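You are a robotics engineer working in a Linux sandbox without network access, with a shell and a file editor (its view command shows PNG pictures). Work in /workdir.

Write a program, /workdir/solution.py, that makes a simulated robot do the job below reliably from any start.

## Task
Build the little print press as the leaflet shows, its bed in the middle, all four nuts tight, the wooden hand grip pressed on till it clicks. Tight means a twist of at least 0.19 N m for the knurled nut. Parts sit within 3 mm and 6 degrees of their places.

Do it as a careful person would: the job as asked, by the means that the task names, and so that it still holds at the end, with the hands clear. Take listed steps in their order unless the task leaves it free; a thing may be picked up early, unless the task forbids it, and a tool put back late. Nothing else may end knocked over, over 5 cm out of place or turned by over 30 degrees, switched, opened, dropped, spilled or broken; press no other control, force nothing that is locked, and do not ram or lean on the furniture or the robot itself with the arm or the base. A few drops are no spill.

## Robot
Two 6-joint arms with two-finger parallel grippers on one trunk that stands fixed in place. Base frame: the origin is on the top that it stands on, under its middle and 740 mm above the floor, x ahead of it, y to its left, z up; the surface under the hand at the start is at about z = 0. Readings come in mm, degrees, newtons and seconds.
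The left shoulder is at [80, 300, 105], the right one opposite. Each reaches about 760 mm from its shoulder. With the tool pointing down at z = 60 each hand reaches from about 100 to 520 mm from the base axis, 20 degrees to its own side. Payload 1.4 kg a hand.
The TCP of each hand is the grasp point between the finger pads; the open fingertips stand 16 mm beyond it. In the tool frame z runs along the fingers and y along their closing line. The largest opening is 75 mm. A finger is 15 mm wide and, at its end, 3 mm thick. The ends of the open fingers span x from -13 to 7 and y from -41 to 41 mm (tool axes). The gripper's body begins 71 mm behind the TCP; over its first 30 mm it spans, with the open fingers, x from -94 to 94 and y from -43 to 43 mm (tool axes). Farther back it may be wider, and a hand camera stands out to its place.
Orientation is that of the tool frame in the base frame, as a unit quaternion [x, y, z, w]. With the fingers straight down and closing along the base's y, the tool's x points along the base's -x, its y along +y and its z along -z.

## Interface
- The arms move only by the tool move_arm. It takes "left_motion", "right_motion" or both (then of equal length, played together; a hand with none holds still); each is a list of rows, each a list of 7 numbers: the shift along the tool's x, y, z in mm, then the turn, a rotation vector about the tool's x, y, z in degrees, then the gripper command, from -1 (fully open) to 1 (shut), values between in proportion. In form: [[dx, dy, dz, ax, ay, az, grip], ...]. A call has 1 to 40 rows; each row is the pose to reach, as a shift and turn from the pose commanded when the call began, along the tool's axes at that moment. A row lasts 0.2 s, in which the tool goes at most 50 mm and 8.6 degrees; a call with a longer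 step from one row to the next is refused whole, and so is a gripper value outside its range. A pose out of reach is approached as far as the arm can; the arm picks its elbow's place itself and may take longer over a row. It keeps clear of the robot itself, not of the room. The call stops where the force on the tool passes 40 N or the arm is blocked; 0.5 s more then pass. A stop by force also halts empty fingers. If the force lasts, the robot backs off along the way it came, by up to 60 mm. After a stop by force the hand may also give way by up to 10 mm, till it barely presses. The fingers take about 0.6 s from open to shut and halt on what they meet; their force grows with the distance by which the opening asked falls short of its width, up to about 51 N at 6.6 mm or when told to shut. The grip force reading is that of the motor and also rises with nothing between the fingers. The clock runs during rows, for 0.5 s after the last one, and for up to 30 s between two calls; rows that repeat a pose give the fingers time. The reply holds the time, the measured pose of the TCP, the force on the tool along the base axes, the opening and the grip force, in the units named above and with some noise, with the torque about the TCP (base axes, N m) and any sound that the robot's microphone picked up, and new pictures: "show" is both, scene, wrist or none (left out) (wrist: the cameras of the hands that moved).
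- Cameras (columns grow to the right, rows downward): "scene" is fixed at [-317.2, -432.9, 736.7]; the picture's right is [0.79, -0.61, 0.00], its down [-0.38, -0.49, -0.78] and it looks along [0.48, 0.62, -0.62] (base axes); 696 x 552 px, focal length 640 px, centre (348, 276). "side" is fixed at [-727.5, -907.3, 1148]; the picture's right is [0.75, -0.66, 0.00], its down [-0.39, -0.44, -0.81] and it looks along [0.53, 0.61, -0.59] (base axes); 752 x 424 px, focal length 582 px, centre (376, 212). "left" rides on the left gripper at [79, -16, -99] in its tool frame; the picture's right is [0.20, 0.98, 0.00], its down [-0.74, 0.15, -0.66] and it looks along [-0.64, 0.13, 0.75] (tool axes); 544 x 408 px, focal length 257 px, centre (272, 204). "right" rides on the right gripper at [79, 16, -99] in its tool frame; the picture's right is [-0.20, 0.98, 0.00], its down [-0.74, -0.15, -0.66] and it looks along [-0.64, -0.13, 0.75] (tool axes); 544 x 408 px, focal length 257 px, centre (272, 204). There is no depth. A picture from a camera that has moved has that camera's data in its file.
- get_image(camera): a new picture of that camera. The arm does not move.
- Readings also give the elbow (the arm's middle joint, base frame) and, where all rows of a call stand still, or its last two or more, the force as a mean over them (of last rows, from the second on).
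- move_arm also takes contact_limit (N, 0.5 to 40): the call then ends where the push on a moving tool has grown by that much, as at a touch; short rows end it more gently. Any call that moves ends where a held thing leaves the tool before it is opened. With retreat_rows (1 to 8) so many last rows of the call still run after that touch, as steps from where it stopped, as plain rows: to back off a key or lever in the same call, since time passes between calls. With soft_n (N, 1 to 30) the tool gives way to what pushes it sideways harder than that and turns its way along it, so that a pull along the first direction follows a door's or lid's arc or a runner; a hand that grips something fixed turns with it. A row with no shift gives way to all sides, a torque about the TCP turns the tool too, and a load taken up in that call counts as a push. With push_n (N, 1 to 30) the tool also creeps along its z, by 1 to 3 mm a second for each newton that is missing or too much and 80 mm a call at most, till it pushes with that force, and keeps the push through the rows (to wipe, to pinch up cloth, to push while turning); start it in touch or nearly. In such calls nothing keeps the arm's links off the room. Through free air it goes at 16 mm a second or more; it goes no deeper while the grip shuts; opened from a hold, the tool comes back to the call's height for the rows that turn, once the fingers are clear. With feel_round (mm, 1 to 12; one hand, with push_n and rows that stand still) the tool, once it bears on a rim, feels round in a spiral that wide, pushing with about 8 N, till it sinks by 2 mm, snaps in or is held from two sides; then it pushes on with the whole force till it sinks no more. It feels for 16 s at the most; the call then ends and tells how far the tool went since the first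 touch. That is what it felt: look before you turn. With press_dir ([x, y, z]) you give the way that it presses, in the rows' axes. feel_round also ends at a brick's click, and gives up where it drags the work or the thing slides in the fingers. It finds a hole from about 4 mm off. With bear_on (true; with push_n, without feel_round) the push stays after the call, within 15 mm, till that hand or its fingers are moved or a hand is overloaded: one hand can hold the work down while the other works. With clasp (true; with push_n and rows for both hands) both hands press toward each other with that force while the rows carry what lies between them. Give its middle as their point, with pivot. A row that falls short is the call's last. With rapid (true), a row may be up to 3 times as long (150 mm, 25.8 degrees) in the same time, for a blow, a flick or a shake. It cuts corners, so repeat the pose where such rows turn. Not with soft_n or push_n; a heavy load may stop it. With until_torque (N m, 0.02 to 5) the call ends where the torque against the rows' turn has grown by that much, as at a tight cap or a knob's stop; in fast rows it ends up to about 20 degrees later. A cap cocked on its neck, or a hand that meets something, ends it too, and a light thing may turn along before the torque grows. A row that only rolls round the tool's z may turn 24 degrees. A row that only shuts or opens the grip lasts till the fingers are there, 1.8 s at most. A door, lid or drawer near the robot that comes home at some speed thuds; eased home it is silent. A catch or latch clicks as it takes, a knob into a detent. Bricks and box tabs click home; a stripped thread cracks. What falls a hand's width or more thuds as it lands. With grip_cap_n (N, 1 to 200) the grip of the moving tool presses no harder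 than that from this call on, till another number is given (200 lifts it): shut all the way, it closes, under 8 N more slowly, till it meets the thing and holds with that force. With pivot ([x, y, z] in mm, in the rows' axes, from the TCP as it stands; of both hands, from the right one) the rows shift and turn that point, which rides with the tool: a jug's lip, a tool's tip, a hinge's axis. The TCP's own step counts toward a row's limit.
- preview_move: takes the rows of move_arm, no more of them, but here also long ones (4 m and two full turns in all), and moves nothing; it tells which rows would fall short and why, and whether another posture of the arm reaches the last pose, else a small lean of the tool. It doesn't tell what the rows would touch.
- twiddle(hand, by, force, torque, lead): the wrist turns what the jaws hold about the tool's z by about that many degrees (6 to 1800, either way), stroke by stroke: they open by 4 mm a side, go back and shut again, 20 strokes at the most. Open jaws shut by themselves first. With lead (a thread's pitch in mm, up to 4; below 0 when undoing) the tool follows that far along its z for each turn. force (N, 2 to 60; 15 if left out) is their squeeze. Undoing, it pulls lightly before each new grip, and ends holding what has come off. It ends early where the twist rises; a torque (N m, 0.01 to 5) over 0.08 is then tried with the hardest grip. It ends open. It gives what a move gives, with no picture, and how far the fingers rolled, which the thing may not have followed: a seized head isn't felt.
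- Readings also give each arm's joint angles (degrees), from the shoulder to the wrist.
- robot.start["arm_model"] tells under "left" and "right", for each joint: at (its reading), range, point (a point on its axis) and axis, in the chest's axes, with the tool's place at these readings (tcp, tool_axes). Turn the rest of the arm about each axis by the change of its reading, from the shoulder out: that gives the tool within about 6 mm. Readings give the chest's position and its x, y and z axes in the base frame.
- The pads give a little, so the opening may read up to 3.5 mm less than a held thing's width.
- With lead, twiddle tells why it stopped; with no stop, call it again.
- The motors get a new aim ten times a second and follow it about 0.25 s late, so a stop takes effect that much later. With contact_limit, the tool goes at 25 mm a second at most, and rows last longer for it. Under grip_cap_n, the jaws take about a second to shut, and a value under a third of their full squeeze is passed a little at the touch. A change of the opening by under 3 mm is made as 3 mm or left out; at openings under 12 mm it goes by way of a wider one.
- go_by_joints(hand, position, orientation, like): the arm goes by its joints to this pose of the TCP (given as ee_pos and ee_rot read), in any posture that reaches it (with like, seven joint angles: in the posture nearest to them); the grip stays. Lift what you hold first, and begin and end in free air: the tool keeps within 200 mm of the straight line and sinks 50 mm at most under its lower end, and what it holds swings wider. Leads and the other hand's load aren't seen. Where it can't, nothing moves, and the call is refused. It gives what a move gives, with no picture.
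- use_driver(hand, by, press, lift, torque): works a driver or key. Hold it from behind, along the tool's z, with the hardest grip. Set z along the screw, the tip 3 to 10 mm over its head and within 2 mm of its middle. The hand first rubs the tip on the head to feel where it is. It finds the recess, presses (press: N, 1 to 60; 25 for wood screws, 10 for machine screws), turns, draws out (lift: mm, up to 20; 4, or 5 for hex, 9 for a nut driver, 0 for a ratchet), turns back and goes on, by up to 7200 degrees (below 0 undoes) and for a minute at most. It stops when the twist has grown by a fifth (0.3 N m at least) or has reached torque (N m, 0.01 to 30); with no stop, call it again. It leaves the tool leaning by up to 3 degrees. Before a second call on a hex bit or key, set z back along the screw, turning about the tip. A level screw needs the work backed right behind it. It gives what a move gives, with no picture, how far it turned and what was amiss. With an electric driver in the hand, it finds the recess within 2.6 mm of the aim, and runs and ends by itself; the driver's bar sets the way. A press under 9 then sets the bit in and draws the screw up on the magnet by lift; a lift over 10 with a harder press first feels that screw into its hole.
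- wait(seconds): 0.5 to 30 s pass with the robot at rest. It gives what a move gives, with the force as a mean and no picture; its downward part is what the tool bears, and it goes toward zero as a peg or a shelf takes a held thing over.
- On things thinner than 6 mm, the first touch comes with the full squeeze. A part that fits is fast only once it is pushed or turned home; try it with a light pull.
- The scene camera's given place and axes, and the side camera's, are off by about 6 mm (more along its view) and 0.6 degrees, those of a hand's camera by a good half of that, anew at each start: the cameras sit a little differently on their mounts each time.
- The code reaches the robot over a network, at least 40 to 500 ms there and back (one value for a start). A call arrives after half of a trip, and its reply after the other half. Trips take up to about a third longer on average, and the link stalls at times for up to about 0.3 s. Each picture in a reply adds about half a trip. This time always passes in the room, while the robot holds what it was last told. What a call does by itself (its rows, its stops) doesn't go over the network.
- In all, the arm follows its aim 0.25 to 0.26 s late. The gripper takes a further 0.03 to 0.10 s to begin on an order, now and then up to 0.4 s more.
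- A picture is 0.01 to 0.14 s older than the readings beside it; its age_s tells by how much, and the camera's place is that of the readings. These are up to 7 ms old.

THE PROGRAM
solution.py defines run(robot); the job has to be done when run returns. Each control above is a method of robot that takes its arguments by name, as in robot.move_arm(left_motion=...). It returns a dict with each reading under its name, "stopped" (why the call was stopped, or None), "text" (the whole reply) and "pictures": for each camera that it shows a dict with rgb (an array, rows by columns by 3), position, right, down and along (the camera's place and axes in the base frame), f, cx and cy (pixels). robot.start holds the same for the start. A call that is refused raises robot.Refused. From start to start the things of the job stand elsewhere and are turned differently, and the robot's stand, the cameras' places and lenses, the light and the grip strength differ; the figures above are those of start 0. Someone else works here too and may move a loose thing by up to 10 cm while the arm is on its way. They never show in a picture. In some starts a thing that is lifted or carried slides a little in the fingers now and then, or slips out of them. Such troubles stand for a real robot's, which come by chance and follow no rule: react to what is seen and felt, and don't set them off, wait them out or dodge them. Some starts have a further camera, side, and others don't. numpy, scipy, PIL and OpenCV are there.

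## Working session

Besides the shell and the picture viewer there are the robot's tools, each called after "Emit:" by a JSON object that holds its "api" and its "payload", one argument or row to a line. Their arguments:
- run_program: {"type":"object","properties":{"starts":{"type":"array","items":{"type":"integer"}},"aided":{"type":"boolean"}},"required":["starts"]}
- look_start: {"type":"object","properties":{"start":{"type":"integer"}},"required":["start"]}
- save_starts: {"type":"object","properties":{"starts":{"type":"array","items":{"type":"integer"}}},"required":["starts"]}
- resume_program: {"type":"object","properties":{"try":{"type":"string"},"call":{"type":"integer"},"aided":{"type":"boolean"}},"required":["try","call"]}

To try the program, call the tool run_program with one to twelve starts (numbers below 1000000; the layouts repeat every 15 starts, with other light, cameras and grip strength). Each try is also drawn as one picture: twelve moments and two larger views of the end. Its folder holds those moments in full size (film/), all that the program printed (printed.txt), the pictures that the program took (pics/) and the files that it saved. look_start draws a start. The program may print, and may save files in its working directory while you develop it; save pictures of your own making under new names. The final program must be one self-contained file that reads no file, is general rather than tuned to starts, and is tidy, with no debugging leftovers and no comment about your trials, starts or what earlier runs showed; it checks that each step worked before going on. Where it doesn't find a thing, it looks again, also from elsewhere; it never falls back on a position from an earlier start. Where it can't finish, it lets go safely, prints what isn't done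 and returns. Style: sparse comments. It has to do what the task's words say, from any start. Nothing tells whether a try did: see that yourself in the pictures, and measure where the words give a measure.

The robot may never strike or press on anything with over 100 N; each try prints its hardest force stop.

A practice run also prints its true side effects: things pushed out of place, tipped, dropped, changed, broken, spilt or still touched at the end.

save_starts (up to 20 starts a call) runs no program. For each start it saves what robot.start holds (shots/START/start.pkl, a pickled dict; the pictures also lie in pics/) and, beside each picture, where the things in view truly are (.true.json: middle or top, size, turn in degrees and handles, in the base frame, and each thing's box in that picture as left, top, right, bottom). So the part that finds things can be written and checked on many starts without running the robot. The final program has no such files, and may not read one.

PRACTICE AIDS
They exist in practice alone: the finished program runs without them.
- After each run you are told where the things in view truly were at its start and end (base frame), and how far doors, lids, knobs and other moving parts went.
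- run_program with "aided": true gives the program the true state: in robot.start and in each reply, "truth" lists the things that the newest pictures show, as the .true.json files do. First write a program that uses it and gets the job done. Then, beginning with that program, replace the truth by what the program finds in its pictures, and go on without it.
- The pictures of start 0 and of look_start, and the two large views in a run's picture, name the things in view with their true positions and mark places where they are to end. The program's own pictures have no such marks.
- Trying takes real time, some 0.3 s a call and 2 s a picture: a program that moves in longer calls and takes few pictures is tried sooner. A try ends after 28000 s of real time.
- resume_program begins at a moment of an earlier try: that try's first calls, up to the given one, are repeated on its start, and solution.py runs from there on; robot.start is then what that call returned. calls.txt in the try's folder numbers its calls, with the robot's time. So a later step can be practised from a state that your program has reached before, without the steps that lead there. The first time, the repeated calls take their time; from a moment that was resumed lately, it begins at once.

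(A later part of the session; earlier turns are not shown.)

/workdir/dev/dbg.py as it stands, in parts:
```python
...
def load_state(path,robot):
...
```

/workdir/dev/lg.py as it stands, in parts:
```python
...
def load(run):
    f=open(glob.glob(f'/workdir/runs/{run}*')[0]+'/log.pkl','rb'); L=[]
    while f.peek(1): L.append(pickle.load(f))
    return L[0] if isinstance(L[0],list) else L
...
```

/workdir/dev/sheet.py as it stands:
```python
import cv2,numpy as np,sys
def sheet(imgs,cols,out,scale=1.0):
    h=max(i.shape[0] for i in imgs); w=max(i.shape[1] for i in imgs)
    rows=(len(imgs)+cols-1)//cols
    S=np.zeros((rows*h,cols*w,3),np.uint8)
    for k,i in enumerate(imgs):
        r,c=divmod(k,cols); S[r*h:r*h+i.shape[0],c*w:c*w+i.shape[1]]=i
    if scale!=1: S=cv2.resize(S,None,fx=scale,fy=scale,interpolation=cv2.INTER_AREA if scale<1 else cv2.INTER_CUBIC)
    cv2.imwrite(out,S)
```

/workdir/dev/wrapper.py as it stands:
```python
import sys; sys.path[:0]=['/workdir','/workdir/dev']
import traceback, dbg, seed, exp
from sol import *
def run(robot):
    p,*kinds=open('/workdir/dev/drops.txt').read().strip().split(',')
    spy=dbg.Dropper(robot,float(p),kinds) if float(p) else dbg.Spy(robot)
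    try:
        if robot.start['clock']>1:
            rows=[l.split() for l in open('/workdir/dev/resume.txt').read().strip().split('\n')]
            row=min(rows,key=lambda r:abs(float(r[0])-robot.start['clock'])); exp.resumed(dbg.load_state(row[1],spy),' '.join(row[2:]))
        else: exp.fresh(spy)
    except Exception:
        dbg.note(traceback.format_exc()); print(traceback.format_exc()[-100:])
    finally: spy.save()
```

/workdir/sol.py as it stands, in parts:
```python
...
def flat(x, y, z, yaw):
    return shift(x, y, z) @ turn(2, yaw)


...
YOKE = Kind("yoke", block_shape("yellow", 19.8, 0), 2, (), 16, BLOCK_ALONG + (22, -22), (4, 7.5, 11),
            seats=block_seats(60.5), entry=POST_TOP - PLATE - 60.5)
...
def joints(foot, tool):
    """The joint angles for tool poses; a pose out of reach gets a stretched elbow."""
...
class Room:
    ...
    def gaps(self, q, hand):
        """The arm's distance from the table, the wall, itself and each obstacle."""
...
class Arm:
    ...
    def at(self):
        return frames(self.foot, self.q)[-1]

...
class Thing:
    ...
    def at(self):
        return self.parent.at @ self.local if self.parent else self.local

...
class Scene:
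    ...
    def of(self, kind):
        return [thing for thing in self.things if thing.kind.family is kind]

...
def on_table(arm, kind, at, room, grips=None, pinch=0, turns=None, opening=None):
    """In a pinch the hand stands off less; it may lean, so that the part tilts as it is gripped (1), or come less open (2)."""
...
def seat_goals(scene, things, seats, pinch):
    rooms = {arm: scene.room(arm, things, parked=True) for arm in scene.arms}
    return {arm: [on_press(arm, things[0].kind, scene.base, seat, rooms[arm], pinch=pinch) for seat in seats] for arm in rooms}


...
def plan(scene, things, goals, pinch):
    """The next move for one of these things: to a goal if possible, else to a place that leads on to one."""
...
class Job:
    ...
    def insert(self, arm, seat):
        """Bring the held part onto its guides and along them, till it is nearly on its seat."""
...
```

Emit:
{"api": "run_program", "payload": {
  "starts": [1012,1013,1014,1015,1016,1017,1018,1019,1020,1021,1022,1023],
  "aided": false
}}

```text
start 1012: the program ran to its end; ended at 1917 s after 1245 calls; force stops 0; side effects: none; picture: runs/049_start1012/film.png
truly, at the start (base frame, mm): press base middle [218.0, -70.0, 55.0], turned -88.0 degrees; short bearing block middle [267.0, 74.0, 11.0], turned 130.0 degrees; short bearing block middle [94.0, 89.0, 11.0], turned -80.0 degrees; tall bearing block middle [485.0, 192.0, 19.0], turned 31.0 degrees; tall bearing block middle [186.0, 137.0, 19.0], turned 152.0 degrees; yoke middle [223.0, 235.0, 10.0], turned 142.0 degrees; yoke middle [221.0, 350.0, 10.0], turned 39.0 degrees; plain steel roller middle [225.0, -315.0, 22.0], turned 90.0 degrees; brass drive roller middle [285.0, -325.0, 22.0], turned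 90.0 degrees; white guide roller middle [325.0, -299.0, 11.0], turned -91.0 degrees; white guide roller middle [371.0, -328.0, 11.0], turned 145.0 degrees; press bed middle [370.0, 210.0, 17.0], turned 0.0 degrees; lino block middle [377.0, -2.0, 4.0], turned -100.0 degrees; knurled nut middle [481.0, -364.0, 8.0], turned 103.0 degrees; knurled nut middle [548.0, -423.0, 8.0], turned 43.0 degrees; knurled nut middle [440.0, -429.0, 8.0], turned 21.0 degrees
truly, at the end (base frame, mm): press base middle [218.0, -70.0, 55.0], turned -88.0 degrees; short bearing block middle [216.0, -17.0, 25.0], turned 92.0 degrees; short bearing block middle [220.0, -122.0, 25.0], turned -88.0 degrees; tall bearing block middle [216.0, -17.0, 55.0], turned 92.0 degrees; tall bearing block middle [220.0, -122.0, 55.0], turned 92.0 degrees; yoke middle [216.0, -18.0, 85.0], turned 92.0 degrees; yoke middle [220.0, -122.0, 85.0], turned -88.0 degrees; plain steel roller middle [218.0, -69.0, 31.0], turned 157.0 degrees; brass drive roller middle [218.0, -61.0, 70.0], turned -2.0 degrees; white guide roller middle [283.0, -67.0, 38.0], turned -178.0 degrees; white guide roller middle [153.0, -71.0, 38.0], turned 2.0 degrees; press bed middle [219.0, -70.0, 48.0], turned 92.0 degrees; lino block middle [219.0, -69.0, 53.0], turned -88.0 degrees; knurled nut middle [188.0, -19.0, 102.0], turned 146.0 degrees; knurled nut middle [244.0, -17.0, 102.0], turned 105.0 degrees; knurled nut middle [192.0, -123.0, 102.0], turned 82.0 degrees
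The press is built.

start 1013: the program ran to its end; ended at 1880 s after 1138 calls; force stops 0; side effects: none; picture: runs/049_start1013/film.png
truly, at the start (base frame, mm): press base middle [288.0, -18.0, 55.0], turned -91.0 degrees; short bearing block middle [389.0, 142.0, 11.0], turned -110.0 degrees; short bearing block middle [432.0, -27.0, 11.0], turned 158.0 degrees; tall bearing block middle [266.0, 195.0, 19.0], turned -134.0 degrees; tall bearing block middle [175.0, 435.0, 19.0], turned 19.0 degrees; yoke middle [231.0, 284.0, 10.0], turned 68.0 degrees; yoke middle [380.0, 446.0, 10.0], turned -98.0 degrees; plain steel roller middle [225.0, -215.0, 22.0], turned 90.0 degrees; brass drive roller middle [285.0, -225.0, 22.0], turned 90.0 degrees; white guide roller middle [360.0, -200.0, 11.0], turned 10.0 degrees; white guide roller middle [390.0, -215.0, 21.0], turned 90.0 degrees; press bed middle [370.0, 310.0, 17.0], turned 0.0 degrees; lino block middle [247.0, 91.0, 4.0], turned -87.0 degrees; knurled nut middle [412.0, -102.0, 8.0], turned 157.0 degrees; knurled nut middle [444.0, -275.0, 8.0], turned 138.0 degrees; knurled nut middle [148.0, -348.0, 8.0], turned -171.0 degrees
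truly, at the end (base frame, mm): press base middle [288.0, -18.0, 55.0], turned -91.0 degrees; short bearing block middle [290.0, 34.0, 25.0], turned -91.0 degrees; short bearing block middle [287.0, -70.0, 25.0], turned 89.0 degrees; tall bearing block middle [290.0, 33.0, 55.0], turned -91.0 degrees; tall bearing block middle [287.0, -71.0, 55.0], turned -91.0 degrees; yoke middle [288.0, -71.0, 85.0], turned -91.0 degrees; yoke middle [289.0, 33.0, 85.0], turned -91.0 degrees; plain steel roller middle [288.0, -18.0, 31.0], turned 160.0 degrees; brass drive roller middle [288.0, -28.0, 70.0], turned 179.0 degrees; white guide roller middle [353.0, -19.0, 38.0], turned -1.0 degrees; white guide roller middle [223.0, -17.0, 39.0], turned -1.0 degrees; press bed middle [287.0, -19.0, 48.0], turned -92.0 degrees; lino block middle [288.0, -19.0, 53.0], turned -92.0 degrees; knurled nut middle [315.0, -71.0, 102.0], turned 132.0 degrees; knurled nut middle [259.0, -70.0, 102.0], turned -179.0 degrees; knurled nut middle [317.0, 33.0, 102.0], turned 44.0 degrees
The press is built.

start 1014: the program ran to its end; ended at 1815 s after 1192 calls; force stops 0; side effects: none; picture: runs/049_start1014/film.png
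truly, at the start (base frame, mm): press base middle [305.0, 26.0, 55.0], turned 54.0 degrees; short bearing block middle [60.0, 125.0, 11.0], turned -13.0 degrees; short bearing block middle [467.0, 450.0, 11.0], turned -105.0 degrees; tall bearing block middle [276.0, 359.0, 19.0], turned -57.0 degrees; tall bearing block middle [186.0, 377.0, 19.0], turned 23.0 degrees; yoke middle [99.0, -60.0, 10.0], turned 151.0 degrees; yoke middle [258.0, 288.0, 10.0], turned 94.0 degrees; plain steel roller middle [225.0, -215.0, 22.0], turned 90.0 degrees; brass drive roller middle [285.0, -225.0, 22.0], turned 90.0 degrees; white guide roller middle [352.0, -225.0, 11.0], turned 29.0 degrees; white guide roller middle [390.0, -215.0, 21.0], turned 90.0 degrees; press bed middle [370.0, 310.0, 17.0], turned 0.0 degrees; lino block middle [127.0, 144.0, 4.0], turned 21.0 degrees; knurled nut middle [456.0, -234.0, 8.0], turned -122.0 degrees; knurled nut middle [460.0, -98.0, 8.0], turned -153.0 degrees; knurled nut middle [160.0, -432.0, 8.0], turned -122.0 degrees
truly, at the end (base frame, mm): press base middle [305.0, 26.0, 55.0], turned 54.0 degrees; short bearing block middle [336.0, 68.0, 25.0], turned 54.0 degrees; short bearing block middle [275.0, -17.0, 25.0], turned -126.0 degrees; tall bearing block middle [336.0, 68.0, 55.0], turned -126.0 degrees; tall bearing block middle [274.0, -17.0, 55.0], turned -126.0 degrees; yoke middle [335.0, 69.0, 85.0], turned -126.0 degrees; yoke middle [275.0, -17.0, 85.0], turned 54.0 degrees; plain steel roller middle [305.0, 26.0, 31.0], turned -138.0 degrees; brass drive roller middle [300.0, 19.0, 70.0], turned 141.0 degrees; white guide roller middle [358.0, -12.0, 38.0], turned -36.0 degrees; white guide roller middle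 [252.0, 64.0, 38.0], turned -36.0 degrees; press bed middle [305.0, 27.0, 48.0], turned -126.0 degrees; lino block middle [304.0, 27.0, 53.0], turned 54.0 degrees; knurled nut middle [252.0, 0.0, 102.0], turned -155.0 degrees; knurled nut middle [298.0, -33.0, 102.0], turned -131.0 degrees; knurled nut middle [313.0, 84.0, 102.0], turned -98.0 degrees
Trouble: the yoke has slipped.
The press is built.

start 1015: the program ran to its end; ended at 1931 s after 1133 calls; force stops 0; side effects: none; picture: runs/049_start1015/film.png
truly, at the start (base frame, mm): press base middle [304.0, -207.0, 55.0], turned -85.0 degrees; short bearing block middle [138.0, -132.0, 11.0], turned -29.0 degrees; short bearing block middle [463.0, -271.0, 11.0], turned -15.0 degrees; tall bearing block middle [345.0, -42.0, 19.0], turned -44.0 degrees; tall bearing block middle [237.0, 280.0, 19.0], turned 83.0 degrees; yoke middle [176.0, 137.0, 10.0], turned 140.0 degrees; yoke middle [439.0, -66.0, 10.0], turned 143.0 degrees; plain steel roller middle [225.0, -415.0, 22.0], turned 90.0 degrees; brass drive roller middle [285.0, -425.0, 22.0], turned 90.0 degrees; white guide roller middle [360.0, -424.0, 11.0], turned -8.0 degrees; white guide roller middle [390.0, -415.0, 21.0], turned 90.0 degrees; press bed middle [370.0, 110.0, 17.0], turned 0.0 degrees; lino block middle [198.0, -41.0, 4.0], turned -2.0 degrees; knurled nut middle [494.0, -575.0, 8.0], turned 0.0 degrees; knurled nut middle [342.0, -529.0, 8.0], turned 5.0 degrees; knurled nut middle [133.0, -645.0, 8.0], turned 85.0 degrees
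truly, at the end (base frame, mm): press base middle [304.0, -207.0, 55.0], turned -85.0 degrees; short bearing block middle [309.0, -259.0, 25.0], turned -85.0 degrees; short bearing block middle [300.0, -156.0, 25.0], turned -85.0 degrees; tall bearing block middle [300.0, -155.0, 55.0], turned -85.0 degrees; tall bearing block middle [309.0, -260.0, 55.0], turned -85.0 degrees; yoke middle [300.0, -155.0, 85.0], turned 94.0 degrees; yoke middle [309.0, -260.0, 85.0], turned 95.0 degrees; plain steel roller middle [304.0, -207.0, 31.0], turned -138.0 degrees; brass drive roller middle [304.0, -199.0, 70.0], turned 1.0 degrees; white guide roller middle [369.0, -202.0, 38.0], turned -175.0 degrees; white guide roller middle [239.0, -213.0, 38.0], turned 5.0 degrees; press bed middle [304.0, -207.0, 48.0], turned -85.0 degrees; lino block middle [304.0, -207.0, 53.0], turned -85.0 degrees; knurled nut middle [328.0, -153.0, 102.0], turned -13.0 degrees; knurled nut middle [336.0, -257.0, 102.0], turned 89.0 degrees; knurled nut middle [272.0, -158.0, 102.0], turned -168.0 degrees
Trouble: the short bearing block is not where it was.
The press is built.

start 1016: the program ran to its end; ended at 2069 s after 1068 calls; force stops 0; side effects: none; picture: runs/049_start1016/film.png
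truly, at the start (base frame, mm): press base middle [287.0, 86.0, 55.0], turned 93.0 degrees; short bearing block middle [81.0, 112.0, 11.0], turned 121.0 degrees; short bearing block middle [154.0, 248.0, 11.0], turned 0.0 degrees; tall bearing block middle [292.0, 581.0, 19.0], turned -21.0 degrees; tall bearing block middle [205.0, 448.0, 19.0], turned 26.0 degrees; yoke middle [208.0, 218.0, 10.0], turned -34.0 degrees; yoke middle [119.0, 453.0, 10.0], turned -130.0 degrees; plain steel roller middle [175.0, -115.0, 22.0], turned 90.0 degrees; brass drive roller middle [235.0, -125.0, 22.0], turned 90.0 degrees; white guide roller middle [272.0, -124.0, 11.0], turned -5.0 degrees; white guide roller middle [308.0, -136.0, 11.0], turned 141.0 degrees; press bed middle [320.0, 410.0, 17.0], turned 0.0 degrees; lino block middle [313.0, 237.0, 4.0], turned -17.0 degrees; knurled nut middle [93.0, -134.0, 8.0], turned -50.0 degrees; knurled nut middle [433.0, -242.0, 8.0], turned -113.0 degrees; knurled nut middle [405.0, -155.0, 8.0], turned -163.0 degrees
truly, at the end (base frame, mm): press base middle [287.0, 87.0, 55.0], turned 92.0 degrees; short bearing block middle [289.0, 35.0, 25.0], turned -88.0 degrees; short bearing block middle [285.0, 138.0, 25.0], turned -88.0 degrees; tall bearing block middle [285.0, 139.0, 55.0], turned -88.0 degrees; tall bearing block middle [289.0, 34.0, 55.0], turned -88.0 degrees; yoke middle [289.0, 34.0, 85.0], turned -88.0 degrees; yoke middle [285.0, 138.0, 85.0], turned 92.0 degrees; plain steel roller middle [288.0, 86.0, 31.0], turned 168.0 degrees; brass drive roller middle [287.0, 78.0, 70.0], turned 7.0 degrees; white guide roller middle [222.0, 84.0, 38.0], turned 3.0 degrees; white guide roller middle [351.0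, 89.0, 39.0], turned 2.0 degrees; press bed middle [287.0, 86.0, 48.0], turned -87.0 degrees; lino block middle [287.0, 86.0, 53.0], turned 93.0 degrees; knurled nut middle [257.0, 137.0, 102.0], turned -68.0 degrees; knurled nut middle [313.0, 140.0, 102.0], turned -90.0 degrees; knurled nut middle [261.0, 33.0, 102.0], turned -100.0 degrees
The press is built.

start 1017: the program ran to its end; ended at 951 s after 559 calls; force stops 0; side effects: none; picture: runs/049_start1017/film.png
truly, at the start (base frame, mm): press base middle [238.0, -9.0, 55.0], turned 124.0 degrees; short bearing block middle [236.0, 141.0, 11.0], turned 110.0 degrees; short bearing block middle [125.0, 158.0, 11.0], turned 16.0 degrees; tall bearing block middle [313.0, 218.0, 19.0], turned 179.0 degrees; tall bearing block middle [262.0, 369.0, 19.0], turned 161.0 degrees; yoke middle [151.0, 314.0, 10.0], turned 172.0 degrees; yoke middle [373.0, 449.0, 10.0], turned 104.0 degrees; plain steel roller middle [225.0, -215.0, 22.0], turned 90.0 degrees; brass drive roller middle [285.0, -225.0, 22.0], turned 90.0 degrees; white guide roller middle [353.0, -230.0, 11.0], turned 95.0 degrees; white guide roller middle [390.0, -215.0, 21.0], turned 90.0 degrees; press bed middle [369.0, 303.0, 17.0], turned 1.0 degrees; lino block middle [503.0, 319.0, 4.0], turned -167.0 degrees; knurled nut middle [456.0, -375.0, 8.0], turned 145.0 degrees; knurled nut middle [307.0, -347.0, 8.0], turned 32.0 degrees; knurled nut middle [152.0, -347.0, 8.0], turned -71.0 degrees
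truly, at the end (base frame, mm): press base middle [238.0, -9.0, 55.0], turned 124.0 degrees; short bearing block middle [267.0, -53.0, 25.0], turned 124.0 degrees; short bearing block middle [209.0, 34.0, 25.0], turned -56.0 degrees; tall bearing block middle [208.0, 34.0, 55.0], turned -56.0 degrees; tall bearing block middle [266.0, -52.0, 55.0], turned 124.0 degrees; yoke middle [122.0, 240.0, 10.0], turned 172.0 degrees; yoke middle [209.0, 35.0, 85.0], turned -56.0 degrees; plain steel roller middle [238.0, -9.0, 31.0], turned -29.0 degrees; brass drive roller middle [242.0, -17.0, 70.0], turned -34.0 degrees; white guide roller middle [292.0, 27.0, 38.0], turned 79.0 degrees; white guide roller middle [184.0, -45.0, 38.0], turned 66.0 degrees; press bed middle [237.0, -11.0, 48.0], turned -56.0 degrees; lino block middle [237.0, -11.0, 53.0], turned 124.0 degrees; knurled nut middle [456.0, -375.0, 8.0], turned 145.0 degrees; knurled nut middle [307.0, -347.0, 8.0], turned 32.0 degrees; knurled nut middle [152.0, -347.0, 8.0], turned -71.0 degrees
Trouble: the yoke is not where it was.
Trouble: no way to take the yoke to its place.
Trouble: no way to take the yoke to its place.
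Trouble: no way to take the yoke to its place.
Trouble: no way to take the yoke to its place.
Trouble: no way to take the yoke to its place.
Trouble: no way to take the yoke to its place.
Trouble: no way to take the yoke to its place.
Trouble: no way to take the yoke to its place.
Trouble: no way to take the yoke to its place.
Trouble: no way to take the yoke to its place.
Not done: yoke, nut, hand grip, bed in the middle

start 1018: the program ran to its end; ended at 1851 s after 1187 calls; force stops 0; side effects: none; picture: runs/049_start1018/film.png
truly, at the start (base frame, mm): press base middle [339.0, 238.0, 55.0], turned -178.0 degrees; short bearing block middle [191.0, 533.0, 11.0], turned -95.0 degrees; short bearing block middle [170.0, 465.0, 11.0], turned -129.0 degrees; tall bearing block middle [288.0, 667.0, 19.0], turned 152.0 degrees; tall bearing block middle [251.0, 433.0, 19.0], turned 145.0 degrees; yoke middle [536.0, 490.0, 10.0], turned -136.0 degrees; yoke middle [291.0, 526.0, 10.0], turned 151.0 degrees; plain steel roller middle [225.0, -15.0, 22.0], turned 90.0 degrees; brass drive roller middle [285.0, -25.0, 22.0], turned 90.0 degrees; white guide roller middle [340.0, -15.0, 21.0], turned 90.0 degrees; white guide roller middle [404.0, 5.0, 11.0], turned -100.0 degrees; press bed middle [370.0, 516.0, 17.0], turned -3.0 degrees; lino block middle [155.0, 245.0, 4.0], turned -3.0 degrees; knurled nut middle [522.0, -204.0, 8.0], turned -59.0 degrees; knurled nut middle [315.0, -155.0, 8.0], turned 3.0 degrees; knurled nut middle [385.0, -134.0, 8.0], turned -58.0 degrees
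truly, at the end (base frame, mm): press base middle [339.0, 238.0, 55.0], turned -178.0 degrees; short bearing block middle [286.0, 236.0, 25.0], turned -178.0 degrees; short bearing block middle [391.0, 239.0, 25.0], turned 1.0 degrees; tall bearing block middle [390.0, 239.0, 55.0], turned 1.0 degrees; tall bearing block middle [287.0, 236.0, 55.0], turned 2.0 degrees; yoke middle [391.0, 240.0, 85.0], turned -179.0 degrees; yoke middle [286.0, 237.0, 85.0], turned 2.0 degrees; plain steel roller middle [339.0, 238.0, 31.0], turned 158.0 degrees; brass drive roller middle [330.0, 237.0, 70.0], turned 28.0 degrees; white guide roller middle [336.0, 303.0, 38.0], turned -88.0 degrees; white guide roller middle [341.0, 173.0, 38.0], turned 141.0 degrees; press bed middle [339.0, 237.0, 48.0], turned -179.0 degrees; lino block middle [338.0, 237.0, 53.0], turned -178.0 degrees; knurled nut middle [287.0, 208.0, 102.0], turned -32.0 degrees; knurled nut middle [286.0, 264.0, 102.0], turned 80.0 degrees; knurled nut middle [391.0, 212.0, 102.0], turned -9.0 degrees
Trouble: the white guide roller has slipped.
Trouble: the nut is not where it was.
The press is built.

start 1019: the program ran to its end; ended at 1591 s after 1129 calls; force stops 0; side effects: none; picture: runs/049_start1019/film.png
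truly, at the start (base frame, mm): press base middle [358.0, -203.0, 55.0], turned 171.0 degrees; short bearing block middle [180.0, -258.0, 11.0], turned 77.0 degrees; short bearing block middle [133.0, 3.0, 11.0], turned -4.0 degrees; tall bearing block middle [263.0, 78.0, 19.0], turned 36.0 degrees; tall bearing block middle [66.0, 94.0, 19.0], turned -50.0 degrees; yoke middle [420.0, -47.0, 10.0], turned 0.0 degrees; yoke middle [204.0, 11.0, 10.0], turned -173.0 degrees; plain steel roller middle [225.0, -415.0, 22.0], turned 90.0 degrees; brass drive roller middle [285.0, -425.0, 22.0], turned 90.0 degrees; white guide roller middle [323.0, -400.0, 11.0], turned -69.0 degrees; white guide roller middle [366.0, -435.0, 11.0], turned -25.0 degrees; press bed middle [371.0, 116.0, 17.0], turned 6.0 degrees; lino block middle [111.0, -178.0, 4.0], turned 48.0 degrees; knurled nut middle [369.0, -550.0, 8.0], turned 107.0 degrees; knurled nut middle [81.0, -599.0, 8.0], turned 105.0 degrees; knurled nut middle [313.0, -665.0, 8.0], turned -143.0 degrees
truly, at the end (base frame, mm): press base middle [358.0, -203.0, 55.0], turned 171.0 degrees; short bearing block middle [409.0, -212.0, 25.0], turned 171.0 degrees; short bearing block middle [306.0, -195.0, 25.0], turned -10.0 degrees; tall bearing block middle [306.0, -195.0, 55.0], turned -9.0 degrees; tall bearing block middle [409.0, -213.0, 55.0], turned -9.0 degrees; yoke middle [409.0, -211.0, 85.0], turned -10.0 degrees; yoke middle [306.0, -195.0, 85.0], turned 170.0 degrees; plain steel roller middle [358.0, -203.0, 31.0], turned -133.0 degrees; brass drive roller middle [348.0, -203.0, 70.0], turned -97.0 degrees; white guide roller middle [347.0, -268.0, 38.0], turned 81.0 degrees; white guide roller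 middle [369.0, -140.0, 38.0], turned -99.0 degrees; press bed middle [358.0, -205.0, 48.0], turned -9.0 degrees; lino block middle [358.0, -205.0, 53.0], turned -10.0 degrees; knurled nut middle [302.0, -223.0, 102.0], turned 109.0 degrees; knurled nut middle [413.0, -184.0, 102.0], turned 81.0 degrees; knurled nut middle [404.0, -239.0, 102.0], turned -82.0 degrees
The press is built.

start 1020: the program ran to its end; ended at 1830 s after 1202 calls; force stops 0; side effects: none; picture: runs/049_start1020/film.png
truly, at the start (base frame, mm): press base middle [228.0, 177.0, 55.0], turned -38.0 degrees; short bearing block middle [472.0, 516.0, 11.0], turned -27.0 degrees; short bearing block middle [438.0, 357.0, 11.0], turned 109.0 degrees; tall bearing block middle [223.0, 540.0, 19.0], turned 27.0 degrees; tall bearing block middle [268.0, 354.0, 19.0], turned 97.0 degrees; yoke middle [313.0, 669.0, 10.0], turned -159.0 degrees; yoke middle [255.0, 443.0, 10.0], turned -19.0 degrees; plain steel roller middle [225.0, -15.0, 22.0], turned 90.0 degrees; brass drive roller middle [285.0, -25.0, 22.0], turned 90.0 degrees; white guide roller middle [358.0, 1.0, 11.0], turned 54.0 degrees; white guide roller middle [390.0, -15.0, 21.0], turned 90.0 degrees; press bed middle [370.0, 510.0, 17.0], turned 0.0 degrees; lino block middle [106.0, 473.0, 4.0], turned -6.0 degrees; knurled nut middle [600.0, -161.0, 8.0], turned -23.0 degrees; knurled nut middle [143.0, -82.0, 8.0], turned 162.0 degrees; knurled nut middle [461.0, -111.0, 8.0], turned -164.0 degrees
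truly, at the end (base frame, mm): press base middle [228.0, 177.0, 55.0], turned -38.0 degrees; short bearing block middle [187.0, 209.0, 25.0], turned 142.0 degrees; short bearing block middle [269.0, 144.0, 25.0], turned -38.0 degrees; tall bearing block middle [188.0, 209.0, 55.0], turned 142.0 degrees; tall bearing block middle [270.0, 145.0, 55.0], turned -37.0 degrees; yoke middle [187.0, 208.0, 85.0], turned -38.0 degrees; yoke middle [270.0, 145.0, 85.0], turned 143.0 degrees; plain steel roller middle [229.0, 177.0, 31.0], turned -153.0 degrees; brass drive roller middle [236.0, 172.0, 70.0], turned 151.0 degrees; white guide roller middle [268.0, 228.0, 38.0], turned 52.0 degrees; white guide roller middle [188.0, 126.0, 38.0], turned -128.0 degrees; press bed middle [229.0, 178.0, 48.0], turned 142.0 degrees; lino block middle [229.0, 178.0, 53.0], turned 142.0 degrees; knurled nut middle [204.0, 231.0, 102.0], turned 32.0 degrees; knurled nut middle [286.0, 168.0, 102.0], turned 32.0 degrees; knurled nut middle [170.0, 187.0, 102.0], turned -113.0 degrees
The press is built.

start 1021: the program ran to its end; ended at 1913 s after 1110 calls; force stops 0; side effects: none; picture: runs/049_start1021/film.png
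truly, at the start (base frame, mm): press base middle [199.0, -79.0, 55.0], turned -83.0 degrees; short bearing block middle [357.0, -84.0, 11.0], turned 68.0 degrees; short bearing block middle [280.0, 62.0, 11.0], turned -63.0 degrees; tall bearing block middle [-32.0, 271.0, 19.0], turned -145.0 degrees; tall bearing block middle [390.0, 223.0, 19.0], turned -30.0 degrees; yoke middle [161.0, 64.0, 10.0], turned -41.0 degrees; yoke middle [241.0, 437.0, 10.0], turned -58.0 degrees; plain steel roller middle [175.0, -265.0, 22.0], turned 90.0 degrees; brass drive roller middle [235.0, -275.0, 22.0], turned 90.0 degrees; white guide roller middle [274.0, -252.0, 11.0], turned -171.0 degrees; white guide roller middle [315.0, -249.0, 11.0], turned 167.0 degrees; press bed middle [315.0, 268.0, 17.0], turned -3.0 degrees; lino block middle [342.0, 134.0, 4.0], turned 63.0 degrees; knurled nut middle [367.0, -532.0, 8.0], turned -56.0 degrees; knurled nut middle [36.0, -423.0, 8.0], turned -10.0 degrees; knurled nut middle [433.0, -429.0, 8.0], turned -107.0 degrees
truly, at the end (base frame, mm): press base middle [198.0, -79.0, 55.0], turned -83.0 degrees; short bearing block middle [192.0, -27.0, 25.0], turned 97.0 degrees; short bearing block middle [204.0, -131.0, 25.0], turned -84.0 degrees; tall bearing block middle [193.0, -28.0, 55.0], turned 96.0 degrees; tall bearing block middle [205.0, -131.0, 55.0], turned -84.0 degrees; yoke middle [205.0, -132.0, 85.0], turned -84.0 degrees; yoke middle [193.0, -27.0, 85.0], turned -84.0 degrees; plain steel roller middle [198.0, -80.0, 31.0], turned -84.0 degrees; brass drive roller middle [200.0, -88.0, 70.0], turned -143.0 degrees; white guide roller middle [134.0, -86.0, 38.0], turned -120.0 degrees; white guide roller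 middle [263.0, -71.0, 38.0], turned -109.0 degrees; press bed middle [200.0, -78.0, 48.0], turned -83.0 degrees; lino block middle [200.0, -78.0, 53.0], turned 96.0 degrees; knurled nut middle [177.0, -134.0, 102.0], turned -31.0 degrees; knurled nut middle [220.0, -24.0, 102.0], turned -108.0 degrees; knurled nut middle [232.0, -128.0, 102.0], turned -101.0 degrees
Trouble: the tall bearing block has slid in the fingers.
Trouble: the tall bearing block has slid in the fingers.
The press is built.

start 1022: the program ran to its end; ended at 1730 s after 1141 calls; force stops 0; side effects: none; picture: runs/049_start1022/film.png
truly, at the start (base frame, mm): press base middle [348.0, 7.0, 55.0], turned -84.0 degrees; short bearing block middle [142.0, 121.0, 11.0], turned -83.0 degrees; short bearing block middle [321.0, -106.0, 11.0], turned 81.0 degrees; tall bearing block middle [248.0, 306.0, 19.0], turned -124.0 degrees; tall bearing block middle [315.0, 122.0, 19.0], turned -95.0 degrees; yoke middle [219.0, 409.0, 10.0], turned 36.0 degrees; yoke middle [515.0, 278.0, 10.0], turned 132.0 degrees; plain steel roller middle [225.0, -215.0, 22.0], turned 90.0 degrees; brass drive roller middle [285.0, -225.0, 22.0], turned 90.0 degrees; white guide roller middle [325.0, -235.0, 11.0], turned 163.0 degrees; white guide roller middle [360.0, -217.0, 11.0], turned 8.0 degrees; press bed middle [370.0, 310.0, 17.0], turned 0.0 degrees; lino block middle [174.0, 189.0, 4.0], turned 144.0 degrees; knurled nut middle [422.0, -299.0, 8.0], turned -39.0 degrees; knurled nut middle [310.0, -467.0, 8.0], turned -163.0 degrees; knurled nut middle [414.0, -490.0, 8.0], turned 64.0 degrees
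truly, at the end (base frame, mm): press base middle [348.0, 7.0, 55.0], turned -84.0 degrees; short bearing block middle [353.0, -45.0, 25.0], turned -84.0 degrees; tall bearing block middle [343.0, 59.0, 55.0], turned -84.0 degrees; tall bearing block middle [354.0, -45.0, 55.0], turned -84.0 degrees; yoke middle [353.0, -44.0, 85.0], turned -84.0 degrees; yoke middle [343.0, 59.0, 85.0], turned 96.0 degrees; plain steel roller middle [348.0, 7.0, 31.0], turned 162.0 degrees; brass drive roller middle [349.0, -2.0, 70.0], turned 177.0 degrees; white guide roller middle [412.0, 15.0, 38.0], turned 7.0 degrees; white guide roller middle [283.0, 1.0, 38.0], turned 6.0 degrees; press bed middle [348.0, 7.0, 48.0], turned -84.0 degrees; lino block middle [348.0, 8.0, 53.0], turned 95.0 degrees; knurled nut middle [325.0, -47.0, 102.0], turned -55.0 degrees; knurled nut middle [381.0, -41.0, 102.0], turned 60.0 degrees; knurled nut middle [314.0, 56.0, 102.0], turned 6.0 degrees; knurled nut middle [370.0, 62.0, 102.0], turned 135.0 degrees
Trouble: the white guide roller has slipped.
Trouble: no way to take the white guide roller to its place.
Trouble: the white guide roller has slid in the fingers.
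The press is built.

start 1023: the program ran to its end; ended at 1870 s after 1120 calls; force stops 0; side effects: none; picture: runs/049_start1023/film.png
truly, at the start (base frame, mm): press base middle [330.0, 34.0, 55.0], turned -3.0 degrees; short bearing block middle [178.0, 31.0, 11.0], turned -22.0 degrees; short bearing block middle [465.0, 311.0, 11.0], turned -144.0 degrees; tall bearing block middle [272.0, 474.0, 19.0], turned 133.0 degrees; tall bearing block middle [455.0, 40.0, 19.0], turned -180.0 degrees; yoke middle [172.0, 271.0, 10.0], turned 127.0 degrees; yoke middle [169.0, 438.0, 10.0], turned 156.0 degrees; plain steel roller middle [225.0, -215.0, 22.0], turned 90.0 degrees; brass drive roller middle [285.0, -225.0, 22.0], turned 90.0 degrees; white guide roller middle [361.0, -203.0, 11.0], turned 42.0 degrees; white guide roller middle [390.0, -215.0, 21.0], turned 90.0 degrees; press bed middle [370.0, 310.0, 17.0], turned 0.0 degrees; lino block middle [143.0, 128.0, 4.0], turned 167.0 degrees; knurled nut middle [443.0, -386.0, 8.0], turned 100.0 degrees; knurled nut middle [387.0, -328.0, 8.0], turned -69.0 degrees; knurled nut middle [168.0, -147.0, 8.0], turned 129.0 degrees
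truly, at the end (base frame, mm): press base middle [330.0, 34.0, 55.0], turned -3.0 degrees; short bearing block middle [278.0, 37.0, 25.0], turned -3.0 degrees; short bearing block middle [383.0, 31.0, 25.0], turned 177.0 degrees; tall bearing block middle [277.0, 37.0, 55.0], turned -3.0 degrees; tall bearing block middle [382.0, 31.0, 55.0], turned 176.0 degrees; yoke middle [382.0, 31.0, 85.0], turned 177.0 degrees; yoke middle [277.0, 37.0, 85.0], turned -3.0 degrees; plain steel roller middle [329.0, 34.0, 31.0], turned 52.0 degrees; brass drive roller middle [321.0, 35.0, 70.0], turned 84.0 degrees; white guide roller middle [334.0, 100.0, 38.0], turned 87.0 degrees; white guide roller middle [326.0, -30.0, 38.0], turned -94.0 degrees; press bed middle [330.0, 33.0, 48.0], turned 177.0 degrees; lino block middle [330.0, 34.0, 53.0], turned 177.0 degrees; knurled nut middle [380.0, 4.0, 102.0], turned -177.0 degrees; knurled nut middle [277.0, 9.0, 102.0], turned 16.0 degrees; knurled nut middle [383.0, 60.0, 102.0], turned 156.0 degrees
Trouble: the white guide roller is not where it was.
The press is built.
```

```bash
cd /workdir; sed -n 1,239p src/d_body.py | grep -n -E "^def |^class |^[A-Z_]+ ?=|^[A-Z_, ]+ =" ; sed -n '/^class Room/,/def routes/p' src/d_body.py; sed -n '/^def leeway/,/^$/p;/^def feet_shape/,/^$/p;/^def trunk_shape/,/^$/p' src/d_body.py; sed -n 1,16p src/d_body.py
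```

```text
5:LINKS = ((20, 0, 0), (0, 0, 264), (245, 0, 60), (74, 0, 0), (0, 0, 0), (166.3, 0, -44))
6:JOINT_AXES = (2, 1, 1, 1, 2, 0)
7:LOW, HIGH = np.array([-173, -88, -88, -88, -88, -118]), np.array([148, 118, 85, 88, 88, 118])
8:OPEN = 75.0
10:TUCKS = ((-8, -8, 75, 0), (-42, 26, 80, 0))
12:FINGER = np.array([(16, 7.5, -5, 3), (2, 7.5, -17.3, 5), (-7, 7.5, -23.3, 6.5), (-31, 8, -41, 15.2),
15:FINGER_GUARDS = np.array([(2, 3, 2, 13), (0, 17, -52, 17), (-33, -12, -53, 45)])
17:LINK_BALLS = ((1, (0, 0, 190), 38), (2, (0, 0, 0), 50), (2, (55, 0, 55), 48), (2, (120, 0, 60), 38), (2, (185, 0, 60), 38),
21:def frames(foot, q):
31:def joints(foot, tool):
47:def leeway(foot, q):
53:def jacobian(chain):
59:def gravity_load(chain):
67:def finger_points():
76:FINGER_POINTS = finger_points()
77:PALM = np.array([(x, y, z, 6) for x in np.linspace(-87, 4, 12) for y in np.linspace(-44, 44, 12) for z in (-69, -82)
81:def housing_balls(sign):
88:MIRROR = (1, -1, 1, 1)
91:def hand_balls(sign, gap):
97:def guard_gap(foot, q, guards):
108:def hand_shape(sign, gap):
118:def link_balls(chain):
122:def placed(m, balls):
126:def finger_outline():
138:FINGERS = Kind("fingers", finger_outline())
141:def trunk_shape(feet):
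148:def feet_shape(feet):
156:class Room:
159:    FAR = 36.0
class Room:
    """What one arm has to keep clear of."""

    FAR = 36.0

    def __init__(self, arm, obstacles, left_edge):
        self.arm, self.left_edge, self.offset = arm, left_edge, arm.q - arm.read_q
        self.obstacles = [(shape, inv(at)) for shape, at in obstacles]
        boxes = np.array([carry(at, shape.corners()) for shape, at in obstacles])
        self.lows, self.highs = boxes.min(1), boxes.max(1)

    def gaps_to(self, balls):
        points, radii = balls[:, :3], balls[:, 3]
        low, high = points - (radii + self.FAR)[:, None], points + (radii + self.FAR)[:, None]
        gaps = np.full(len(self.obstacles), self.FAR)
        for i in np.flatnonzero(((self.lows < high.max(0)) & (self.highs > low.min(0))).all(1)):
            near = ((high > self.lows[i]) & (low < self.highs[i])).all(1)
            if near.any():
                shape, back = self.obstacles[i]
                gaps[i] = min(self.FAR, (shape.distance(carry(back, points[near])) - radii[near]).min())
        return gaps

    def gaps(self, q, hand):
        """The arm's distance from the table, the wall, itself and each obstacle."""
        chain = frames(self.arm.foot, q)
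        balls, links = placed(chain[-1], hand.balls), link_balls(chain)
        both = np.vstack([balls, links])
        own = carry(inv(chain[1]), balls[:, :3])
        own[:, 2] -= np.clip(own[:, 2], 0, 264)
        own = (np.linalg.norm(own, axis=1) - balls[:, 3]).min() - 40
        own = min(own, (guard_gap(self.arm.foot, q - self.offset, hand.guards) + 2) / 2.3)
        # The gap to its own body is known well, so it needs less to spare.
        bounds = (both[:, 2] - both[:, 3]).min(), self.left_edge - (both[:, 1] + both[:, 3]).max(), own + 3 * max(0, own - 5)
        return np.concatenate([bounds, np.minimum(self.gaps_to(balls), self.gaps_to(links))])

    def clearance(self, q, hand):
        return self.gaps(q, hand).min()

    def routes(self, start, goal, hand):
def leeway(foot, q):
    """Degrees left to the nearest joint limit, or to a nearly stretched elbow."""
    q = q * (np.sign(foot[1]), 1, 1, 1, 1, 1)
    return np.minimum(np.minimum(q - LOW, HIGH - q).min(-1), (q[..., 2] + 56) / 2)

def trunk_shape(feet):
    shape = Shape().solid((0, 0, 30), (58, 58, 30), 2).solid((-10, 0, 400), (42, 42, 400), 2)
    for x, y, z in feet:
        shape.solid((x, y, 32), (42, 42, 32), 2).solid((x + 8, y, z), (52, 52, 45), 2).solid((x, y, 2), (40, 102, 2))
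    return shape

def feet_shape(feet):
    """The room that the arms' feet take up for a hand, which is more than shows of them."""
    shape = Shape()
    for x, y, _ in feet:
        shape.solid((x, y, 38), (38, 105, 38), 1)
    return shape



# ---------------------------------------------------------------- the arms' build

LINKS = ((20, 0, 0), (0, 0, 264), (245, 0, 60), (74, 0, 0), (0, 0, 0), (166.3, 0, -44))
JOINT_AXES = (2, 1, 1, 1, 2, 0)
LOW, HIGH = np.array([-173, -88, -88, -88, -88, -118]), np.array([148, 118, 85, 88, 88, 118])
OPEN = 75.0
# The four middle joints with the hand drawn up, and drawn in.
TUCKS = ((-8, -8, 75, 0), (-42, 26, 80, 0))
# A finger's cross-sections: z, front x, back x, thickness.
FINGER = np.array([(16, 7.5, -5, 3), (2, 7.5, -17.3, 5), (-7, 7.5, -23.3, 6.5), (-31, 8, -41, 15.2),
                   (-53, 9, -67, 25), (-63, 10, -90, 25)])
# The balls by which the robot itself reckons a finger.
FINGER_GUARDS = np.array([(2, 3, 2, 13), (0, 17, -52, 17), (-33, -12, -53, 45)])
# Balls round the arm: the joint that carries each, its centre and its radius.
```

```bash
cd /workdir; python - <<'E'
import cv2,glob,sys
sys.path.insert(0,'dev')
from sheet import sheet
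run='runs/049_start1017'
fs=sorted(glob.glob(run+'/pics/*.png'),key=lambda f:int(f.split('/')[-1].split('_')[0]))
ims=[cv2.resize(cv2.imread(sorted(glob.glob(run+'/film/*.png'))[-1]),(544,408))]+[cv2.imread(f)[::-1,::-1].copy() for f in fs[-2:]]
sheet(ims,3,'v/a.png',0.8)
E
```

```text
(no output)
```

View /workdir/v/a.png

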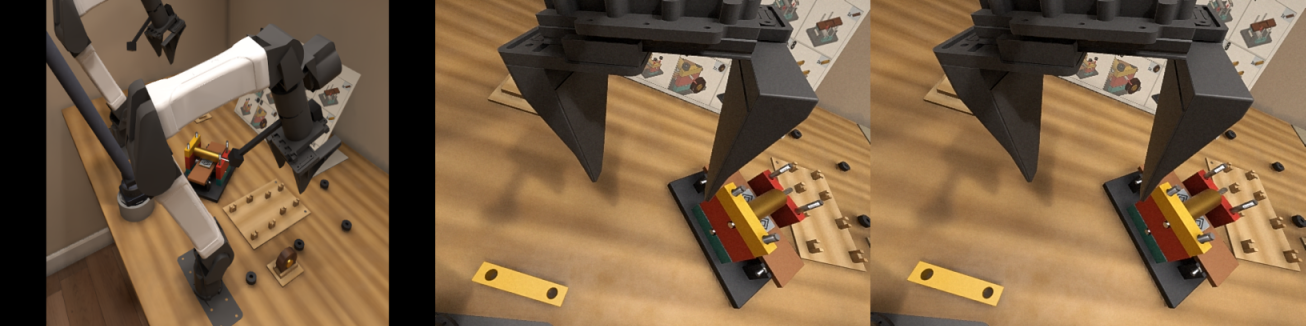

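```bash
cd /workdir; cat > dev/near.py <<'E'
import sys; sys.path[:0]=['/workdir','/workdir/dev']
import os; os.environ['OMP_NUM_THREADS']='1'
from lg import *
import time,dbg,sol
from sol import *
class Fake:
    def __init__(s,L): s.L=L; s.start=L[0][2]; s.i=0
def setup():
    import pickle
    L=[pickle.load(open('/workdir/runs/044_start207/log.pkl','rb'))]; os.chdir('/workdir/v')
    job=dbg.load_state('/workdir/runs/044_start207/states/497.pkl',Fake(L)); dbg.G.quiet=True
    return job,job.scene
if __name__=='__main__':
    job,sc=setup()
    t=[t for t in sc.of(YOKE) if not t.done][0]; print(t.at[:3,3],[a.foot for a in sc.arms],sc.left_edge)
    t.local=flat(122,240,0,82)
    for arm in sc.arms:
      for pinch in range(3):
        room=sc.room(arm,[t],parked=True); r=on_table(arm,YOKE,t.at,room,pinch=pinch)
        res=[]
        for g,k in np.argwhere(np.isfinite(r.costs)):
            tool=r.at@r.turns[k][0]@r.grips[g]
            G=np.array([room.gaps(joints(arm.foot,b@tool@a),h) for (b,a),h in zip(r.moves,r.hands)])
            res.append((G.min(),np.unravel_index(G.argmin(),G.shape),r.grips[g][:3,3],np.degrees(np.arccos(-tool[2,2])),G.min(1)))
        res.sort(key=lambda x:-x[0]); print(arm.side,pinch,len(res),'nobs',len(room.obstacles))
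        for x in res[:3]: print('   %.1f'%x[0],[int(i) for i in x[1]],x[2],round(x[3]),x[4])
E
python dev/near.py; sed -n '/^def guard_gap/,/^$/p;/^def hand_balls/,/^$/p' src/d_body.py; sed -n '/    def may/,/^$/p' src/e_arm.py
```

```text
[218.64 118.38   0.  ] [array([ 60.2, 300. , 105. ]), array([  60.2, -300. ,  105. ])] 581.4423234727171
left 0 176 nobs 25
   -9.9 [0, 2] [27.    0.   27.36] 30 [-9.86 -4.66  0.12  2.5  -8.32 -5.97]
   -10.0 [0, 2] [27.    0.   23.86] 30 [-10.05  -4.93  -0.37  -0.02  -8.69  -6.48]
   -10.2 [0, 2] [27.    0.   20.36] 30 [-10.19  -5.17  -1.19  -1.83  -9.03  -6.97]
left 1 1829 nobs 25
   1.7 [4, 24] [-24.59   0.    28.4 ] 29 [ 1.74  8.37 17.66 12.53  1.66  5.36]
   1.5 [4, 24] [-23.39   0.    27.89] 26 [ 2.15  8.7  18.74 10.58  1.54  4.82]
   1.5 [0, 2] [18.25  0.   28.64] 33 [ 1.52  4.63 16.96  3.79  2.25  6.46]
left 2 820 nobs 25
   -3.8 [3, 24] [29.07  0.   25.85] 46 [-1.81  0.32  6.28 -3.82 -2.95 -0.91]
   -3.9 [3, 24] [29.07  0.   22.35] 46 [-2.48  0.27  4.93 -3.89 -3.18 -1.71]
   -4.7 [3, 24] [29.07  0.   25.85] 45 [-4.54 -1.24  2.66 -4.69 -4.03 -3.01]
right 0 64 nobs 25
   -7.1 [0, 24] [-29.66   0.    27.03] 50 [-7.13 -2.74 -0.23  0.83 -4.14  2.03]
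   -7.1 [0, 24] [-29.66   0.    23.53] 50 [-7.13 -3.16 -0.65 -1.13 -4.88  1.49]
   -7.4 [0, 24] [-28.43   0.    28.08] 40 [-7.41 -2.64 -0.    8.09 -3.36  2.08]
right 1 452 nobs 25
   2.6 [0, 0] [ 3.    0.   28.61] 38 [ 2.62  7.88 18.42 10.59  3.77  6.63]
   2.6 [0, 0] [-6.43  0.   28.08] 46 [ 2.62  4.8  14.63  4.96  3.05  7.79]
   2.6 [0, 0] [-5.    0.   28.61] 38 [ 2.62  6.38 17.33  9.68  3.25  8.46]
right 2 195 nobs 25
   -0.8 [0, 24] [-29.66   0.    27.03] 50 [-0.76  3.97  6.79  0.65  1.7   4.49]
   -1.4 [0, 24] [-29.66   0.    23.53] 50 [-1.36  3.45  6.25  0.58  0.1   3.76]
   -4.2 [0, 24] [-29.66   0.    27.03] 50 [-4.17  0.12  2.92 -0.17 -1.17  3.39]
def hand_balls(sign, gap):
    finger, guard = FINGER_POINTS + (0, gap / 2, 0, 0), FINGER_GUARDS + (0, gap / 2, 0, 0)
    return Hand(np.vstack([finger, finger * MIRROR, PALM, housing_balls(sign)]),
                np.vstack([guard, guard * MIRROR, (85, -19 * sign, -110, 23)]))

def guard_gap(foot, q, guards):
    """About how far a hand is from where the robot halts it, short of its own feet and upper arm."""
    chain = frames(foot, q)
    points, other = carry(chain[-1], guards[:, :3]), foot * (1, -1, 1)
    starts = np.array([carry(chain[1], (-9, 0, -16)), carry(chain[0], (8, 0, -1)), other, foot - (0, 67, 67), other - (0, 67, 67)])
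    runs = np.array([280 * chain[1][:3, 2], UP, UP, (0, 134, 0), (0, 134, 0)])
    off = points[:, None] - starts
    off -= np.clip((off * runs).sum(2) / (runs ** 2).sum(1), 0, 1)[..., None] * runs
    return (np.linalg.norm(off, axis=2) - (40, 48, 55, 38, 38) - guards[:, 3:]).min()

    def may(self, stops):
        """Ask whether the robot would let the arm go through these joint angles, for its own body."""
        lengths = np.r_[0, np.cumsum(np.abs(np.diff(stops, axis=0)).max(1) + 1e-3)]
        marks = np.unique(np.r_[np.linspace(0, lengths[-1], 20), lengths[-20:]])[1:]
        path = np.transpose([np.interp(marks, lengths, angles) for angles in np.transpose(stops)])
        try:
            return "robot's body" not in self.robot.preview_move(**self.motion(map(self.as_read, path)))["text"]
        except self.robot.Refused:
            return True
```

```bash
cd /workdir; cat > dev/near2.py <<'E'
import sys; sys.path[:0]=['/workdir','/workdir/dev']
from near import *
job,sc=setup()
t=[t for t in sc.of(YOKE) if not t.done][0]
seats=[s for s in YOKE.seats if not any(x.done and np.allclose(x.seat,s) for x in sc.of(YOKE))]
rng=np.random.default_rng(int(sys.argv[1]))
for trial in range(5):
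    if trial:
        for a in sc.arms: a.errors[:6]=rng.normal(0,2.2,6)
    t.local=flat(122+rng.normal(0,3)*bool(trial),240+rng.normal(0,3)*bool(trial),0,82)
    out=[]
    for pinch in range(int(sys.argv[2])):
        t0=time.time(); m=plan(sc,[t],seat_goals(sc,[t],seats,pinch),pinch)
        out.append((pinch,m and (round(float(m.cost),1),m.source.arm.side,m.goal.seat is not None),round(time.time()-t0)))
        if m: break
    print(t.at[:2,3],out,flush=True)
E
python dev/near2.py 1 3 > v/n1.txt & python dev/near2.py 2 3 > v/n2.txt; wait; cat v/n1.txt v/n2.txt
```

```text
[122. 240.] [(0, None, 1), (1, (7.7, 'right', True), 14)]
[120.55 241.8 ] [(0, None, 1), (1, (8.0, 'right', True), 18)]
[122.64 240.65] [(0, None, 2), (1, (7.3, 'right', True), 10)]
[121.78 237.17] [(0, None, 1), (1, (9.1, 'left', False), 17)]
[124.74 239.94] [(0, None, 1), (1, (6.6, 'right', True), 10)]
[122. 240.] [(0, None, 1), (1, (7.7, 'right', True), 14)]
[123.36 239.7 ] [(0, None, 1), (1, (7.8, 'right', True), 19)]
[116.81 235.49] [(0, None, 1), (1, (9.7, 'right', True), 11)]
[119.71 236.76] [(0, None, 1), (1, (6.4, 'left', False), 19)]
[129.12 240.82] [(0, None, 1), (1, (6.4, 'right', True), 11)]
```

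```bash
cd /workdir; cp dev/wrapper.py solution.py; cat dev/drops.txt
```

```text
0
```

Emit:
{"api": "run_program", "payload": {
  "starts": [1017],
  "aided": true
}}

```text
start 1017: the program ran to its end; ended at 1645 s after 1101 calls; force stops 0; side effects: none; picture: runs/050_start1017/film.png
truly, at the start (base frame, mm): press base middle [238.0, -9.0, 55.0], turned 124.0 degrees; short bearing block middle [236.0, 141.0, 11.0], turned 110.0 degrees; short bearing block middle [125.0, 158.0, 11.0], turned 16.0 degrees; tall bearing block middle [313.0, 218.0, 19.0], turned 179.0 degrees; tall bearing block middle [262.0, 369.0, 19.0], turned 161.0 degrees; yoke middle [151.0, 314.0, 10.0], turned 172.0 degrees; yoke middle [373.0, 449.0, 10.0], turned 104.0 degrees; plain steel roller middle [225.0, -215.0, 22.0], turned 90.0 degrees; brass drive roller middle [285.0, -225.0, 22.0], turned 90.0 degrees; white guide roller middle [353.0, -230.0, 11.0], turned 95.0 degrees; white guide roller middle [390.0, -215.0, 21.0], turned 90.0 degrees; press bed middle [369.0, 303.0, 17.0], turned 1.0 degrees; lino block middle [503.0, 319.0, 4.0], turned -167.0 degrees; knurled nut middle [456.0, -375.0, 8.0], turned 145.0 degrees; knurled nut middle [307.0, -347.0, 8.0], turned 32.0 degrees; knurled nut middle [152.0, -347.0, 8.0], turned -71.0 degrees
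truly, at the end (base frame, mm): press base middle [238.0, -9.0, 55.0], turned 124.0 degrees; short bearing block middle [267.0, -53.0, 25.0], turned 124.0 degrees; short bearing block middle [209.0, 34.0, 25.0], turned -56.0 degrees; tall bearing block middle [208.0, 34.0, 55.0], turned -56.0 degrees; tall bearing block middle [267.0, -52.0, 55.0], turned -56.0 degrees; yoke middle [268.0, -53.0, 85.0], turned 124.0 degrees; yoke middle [209.0, 34.0, 85.0], turned -57.0 degrees; plain steel roller middle [238.0, -9.0, 31.0], turned -58.0 degrees; brass drive roller middle [243.0, -16.0, 70.0], turned -148.0 degrees; white guide roller middle [292.0, 27.0, 38.0], turned 83.0 degrees; white guide roller middle [183.0, -45.0, 38.0], turned 48.0 degrees; press bed middle [237.0, -10.0, 48.0], turned -56.0 degrees; lino block middle [236.0, -10.0, 53.0], turned 124.0 degrees; knurled nut middle [186.0, 18.0, 102.0], turned -123.0 degrees; knurled nut middle [244.0, -68.0, 102.0], turned 35.0 degrees; knurled nut middle [290.0, -37.0, 102.0], turned 142.0 degrees
The press is built.
```

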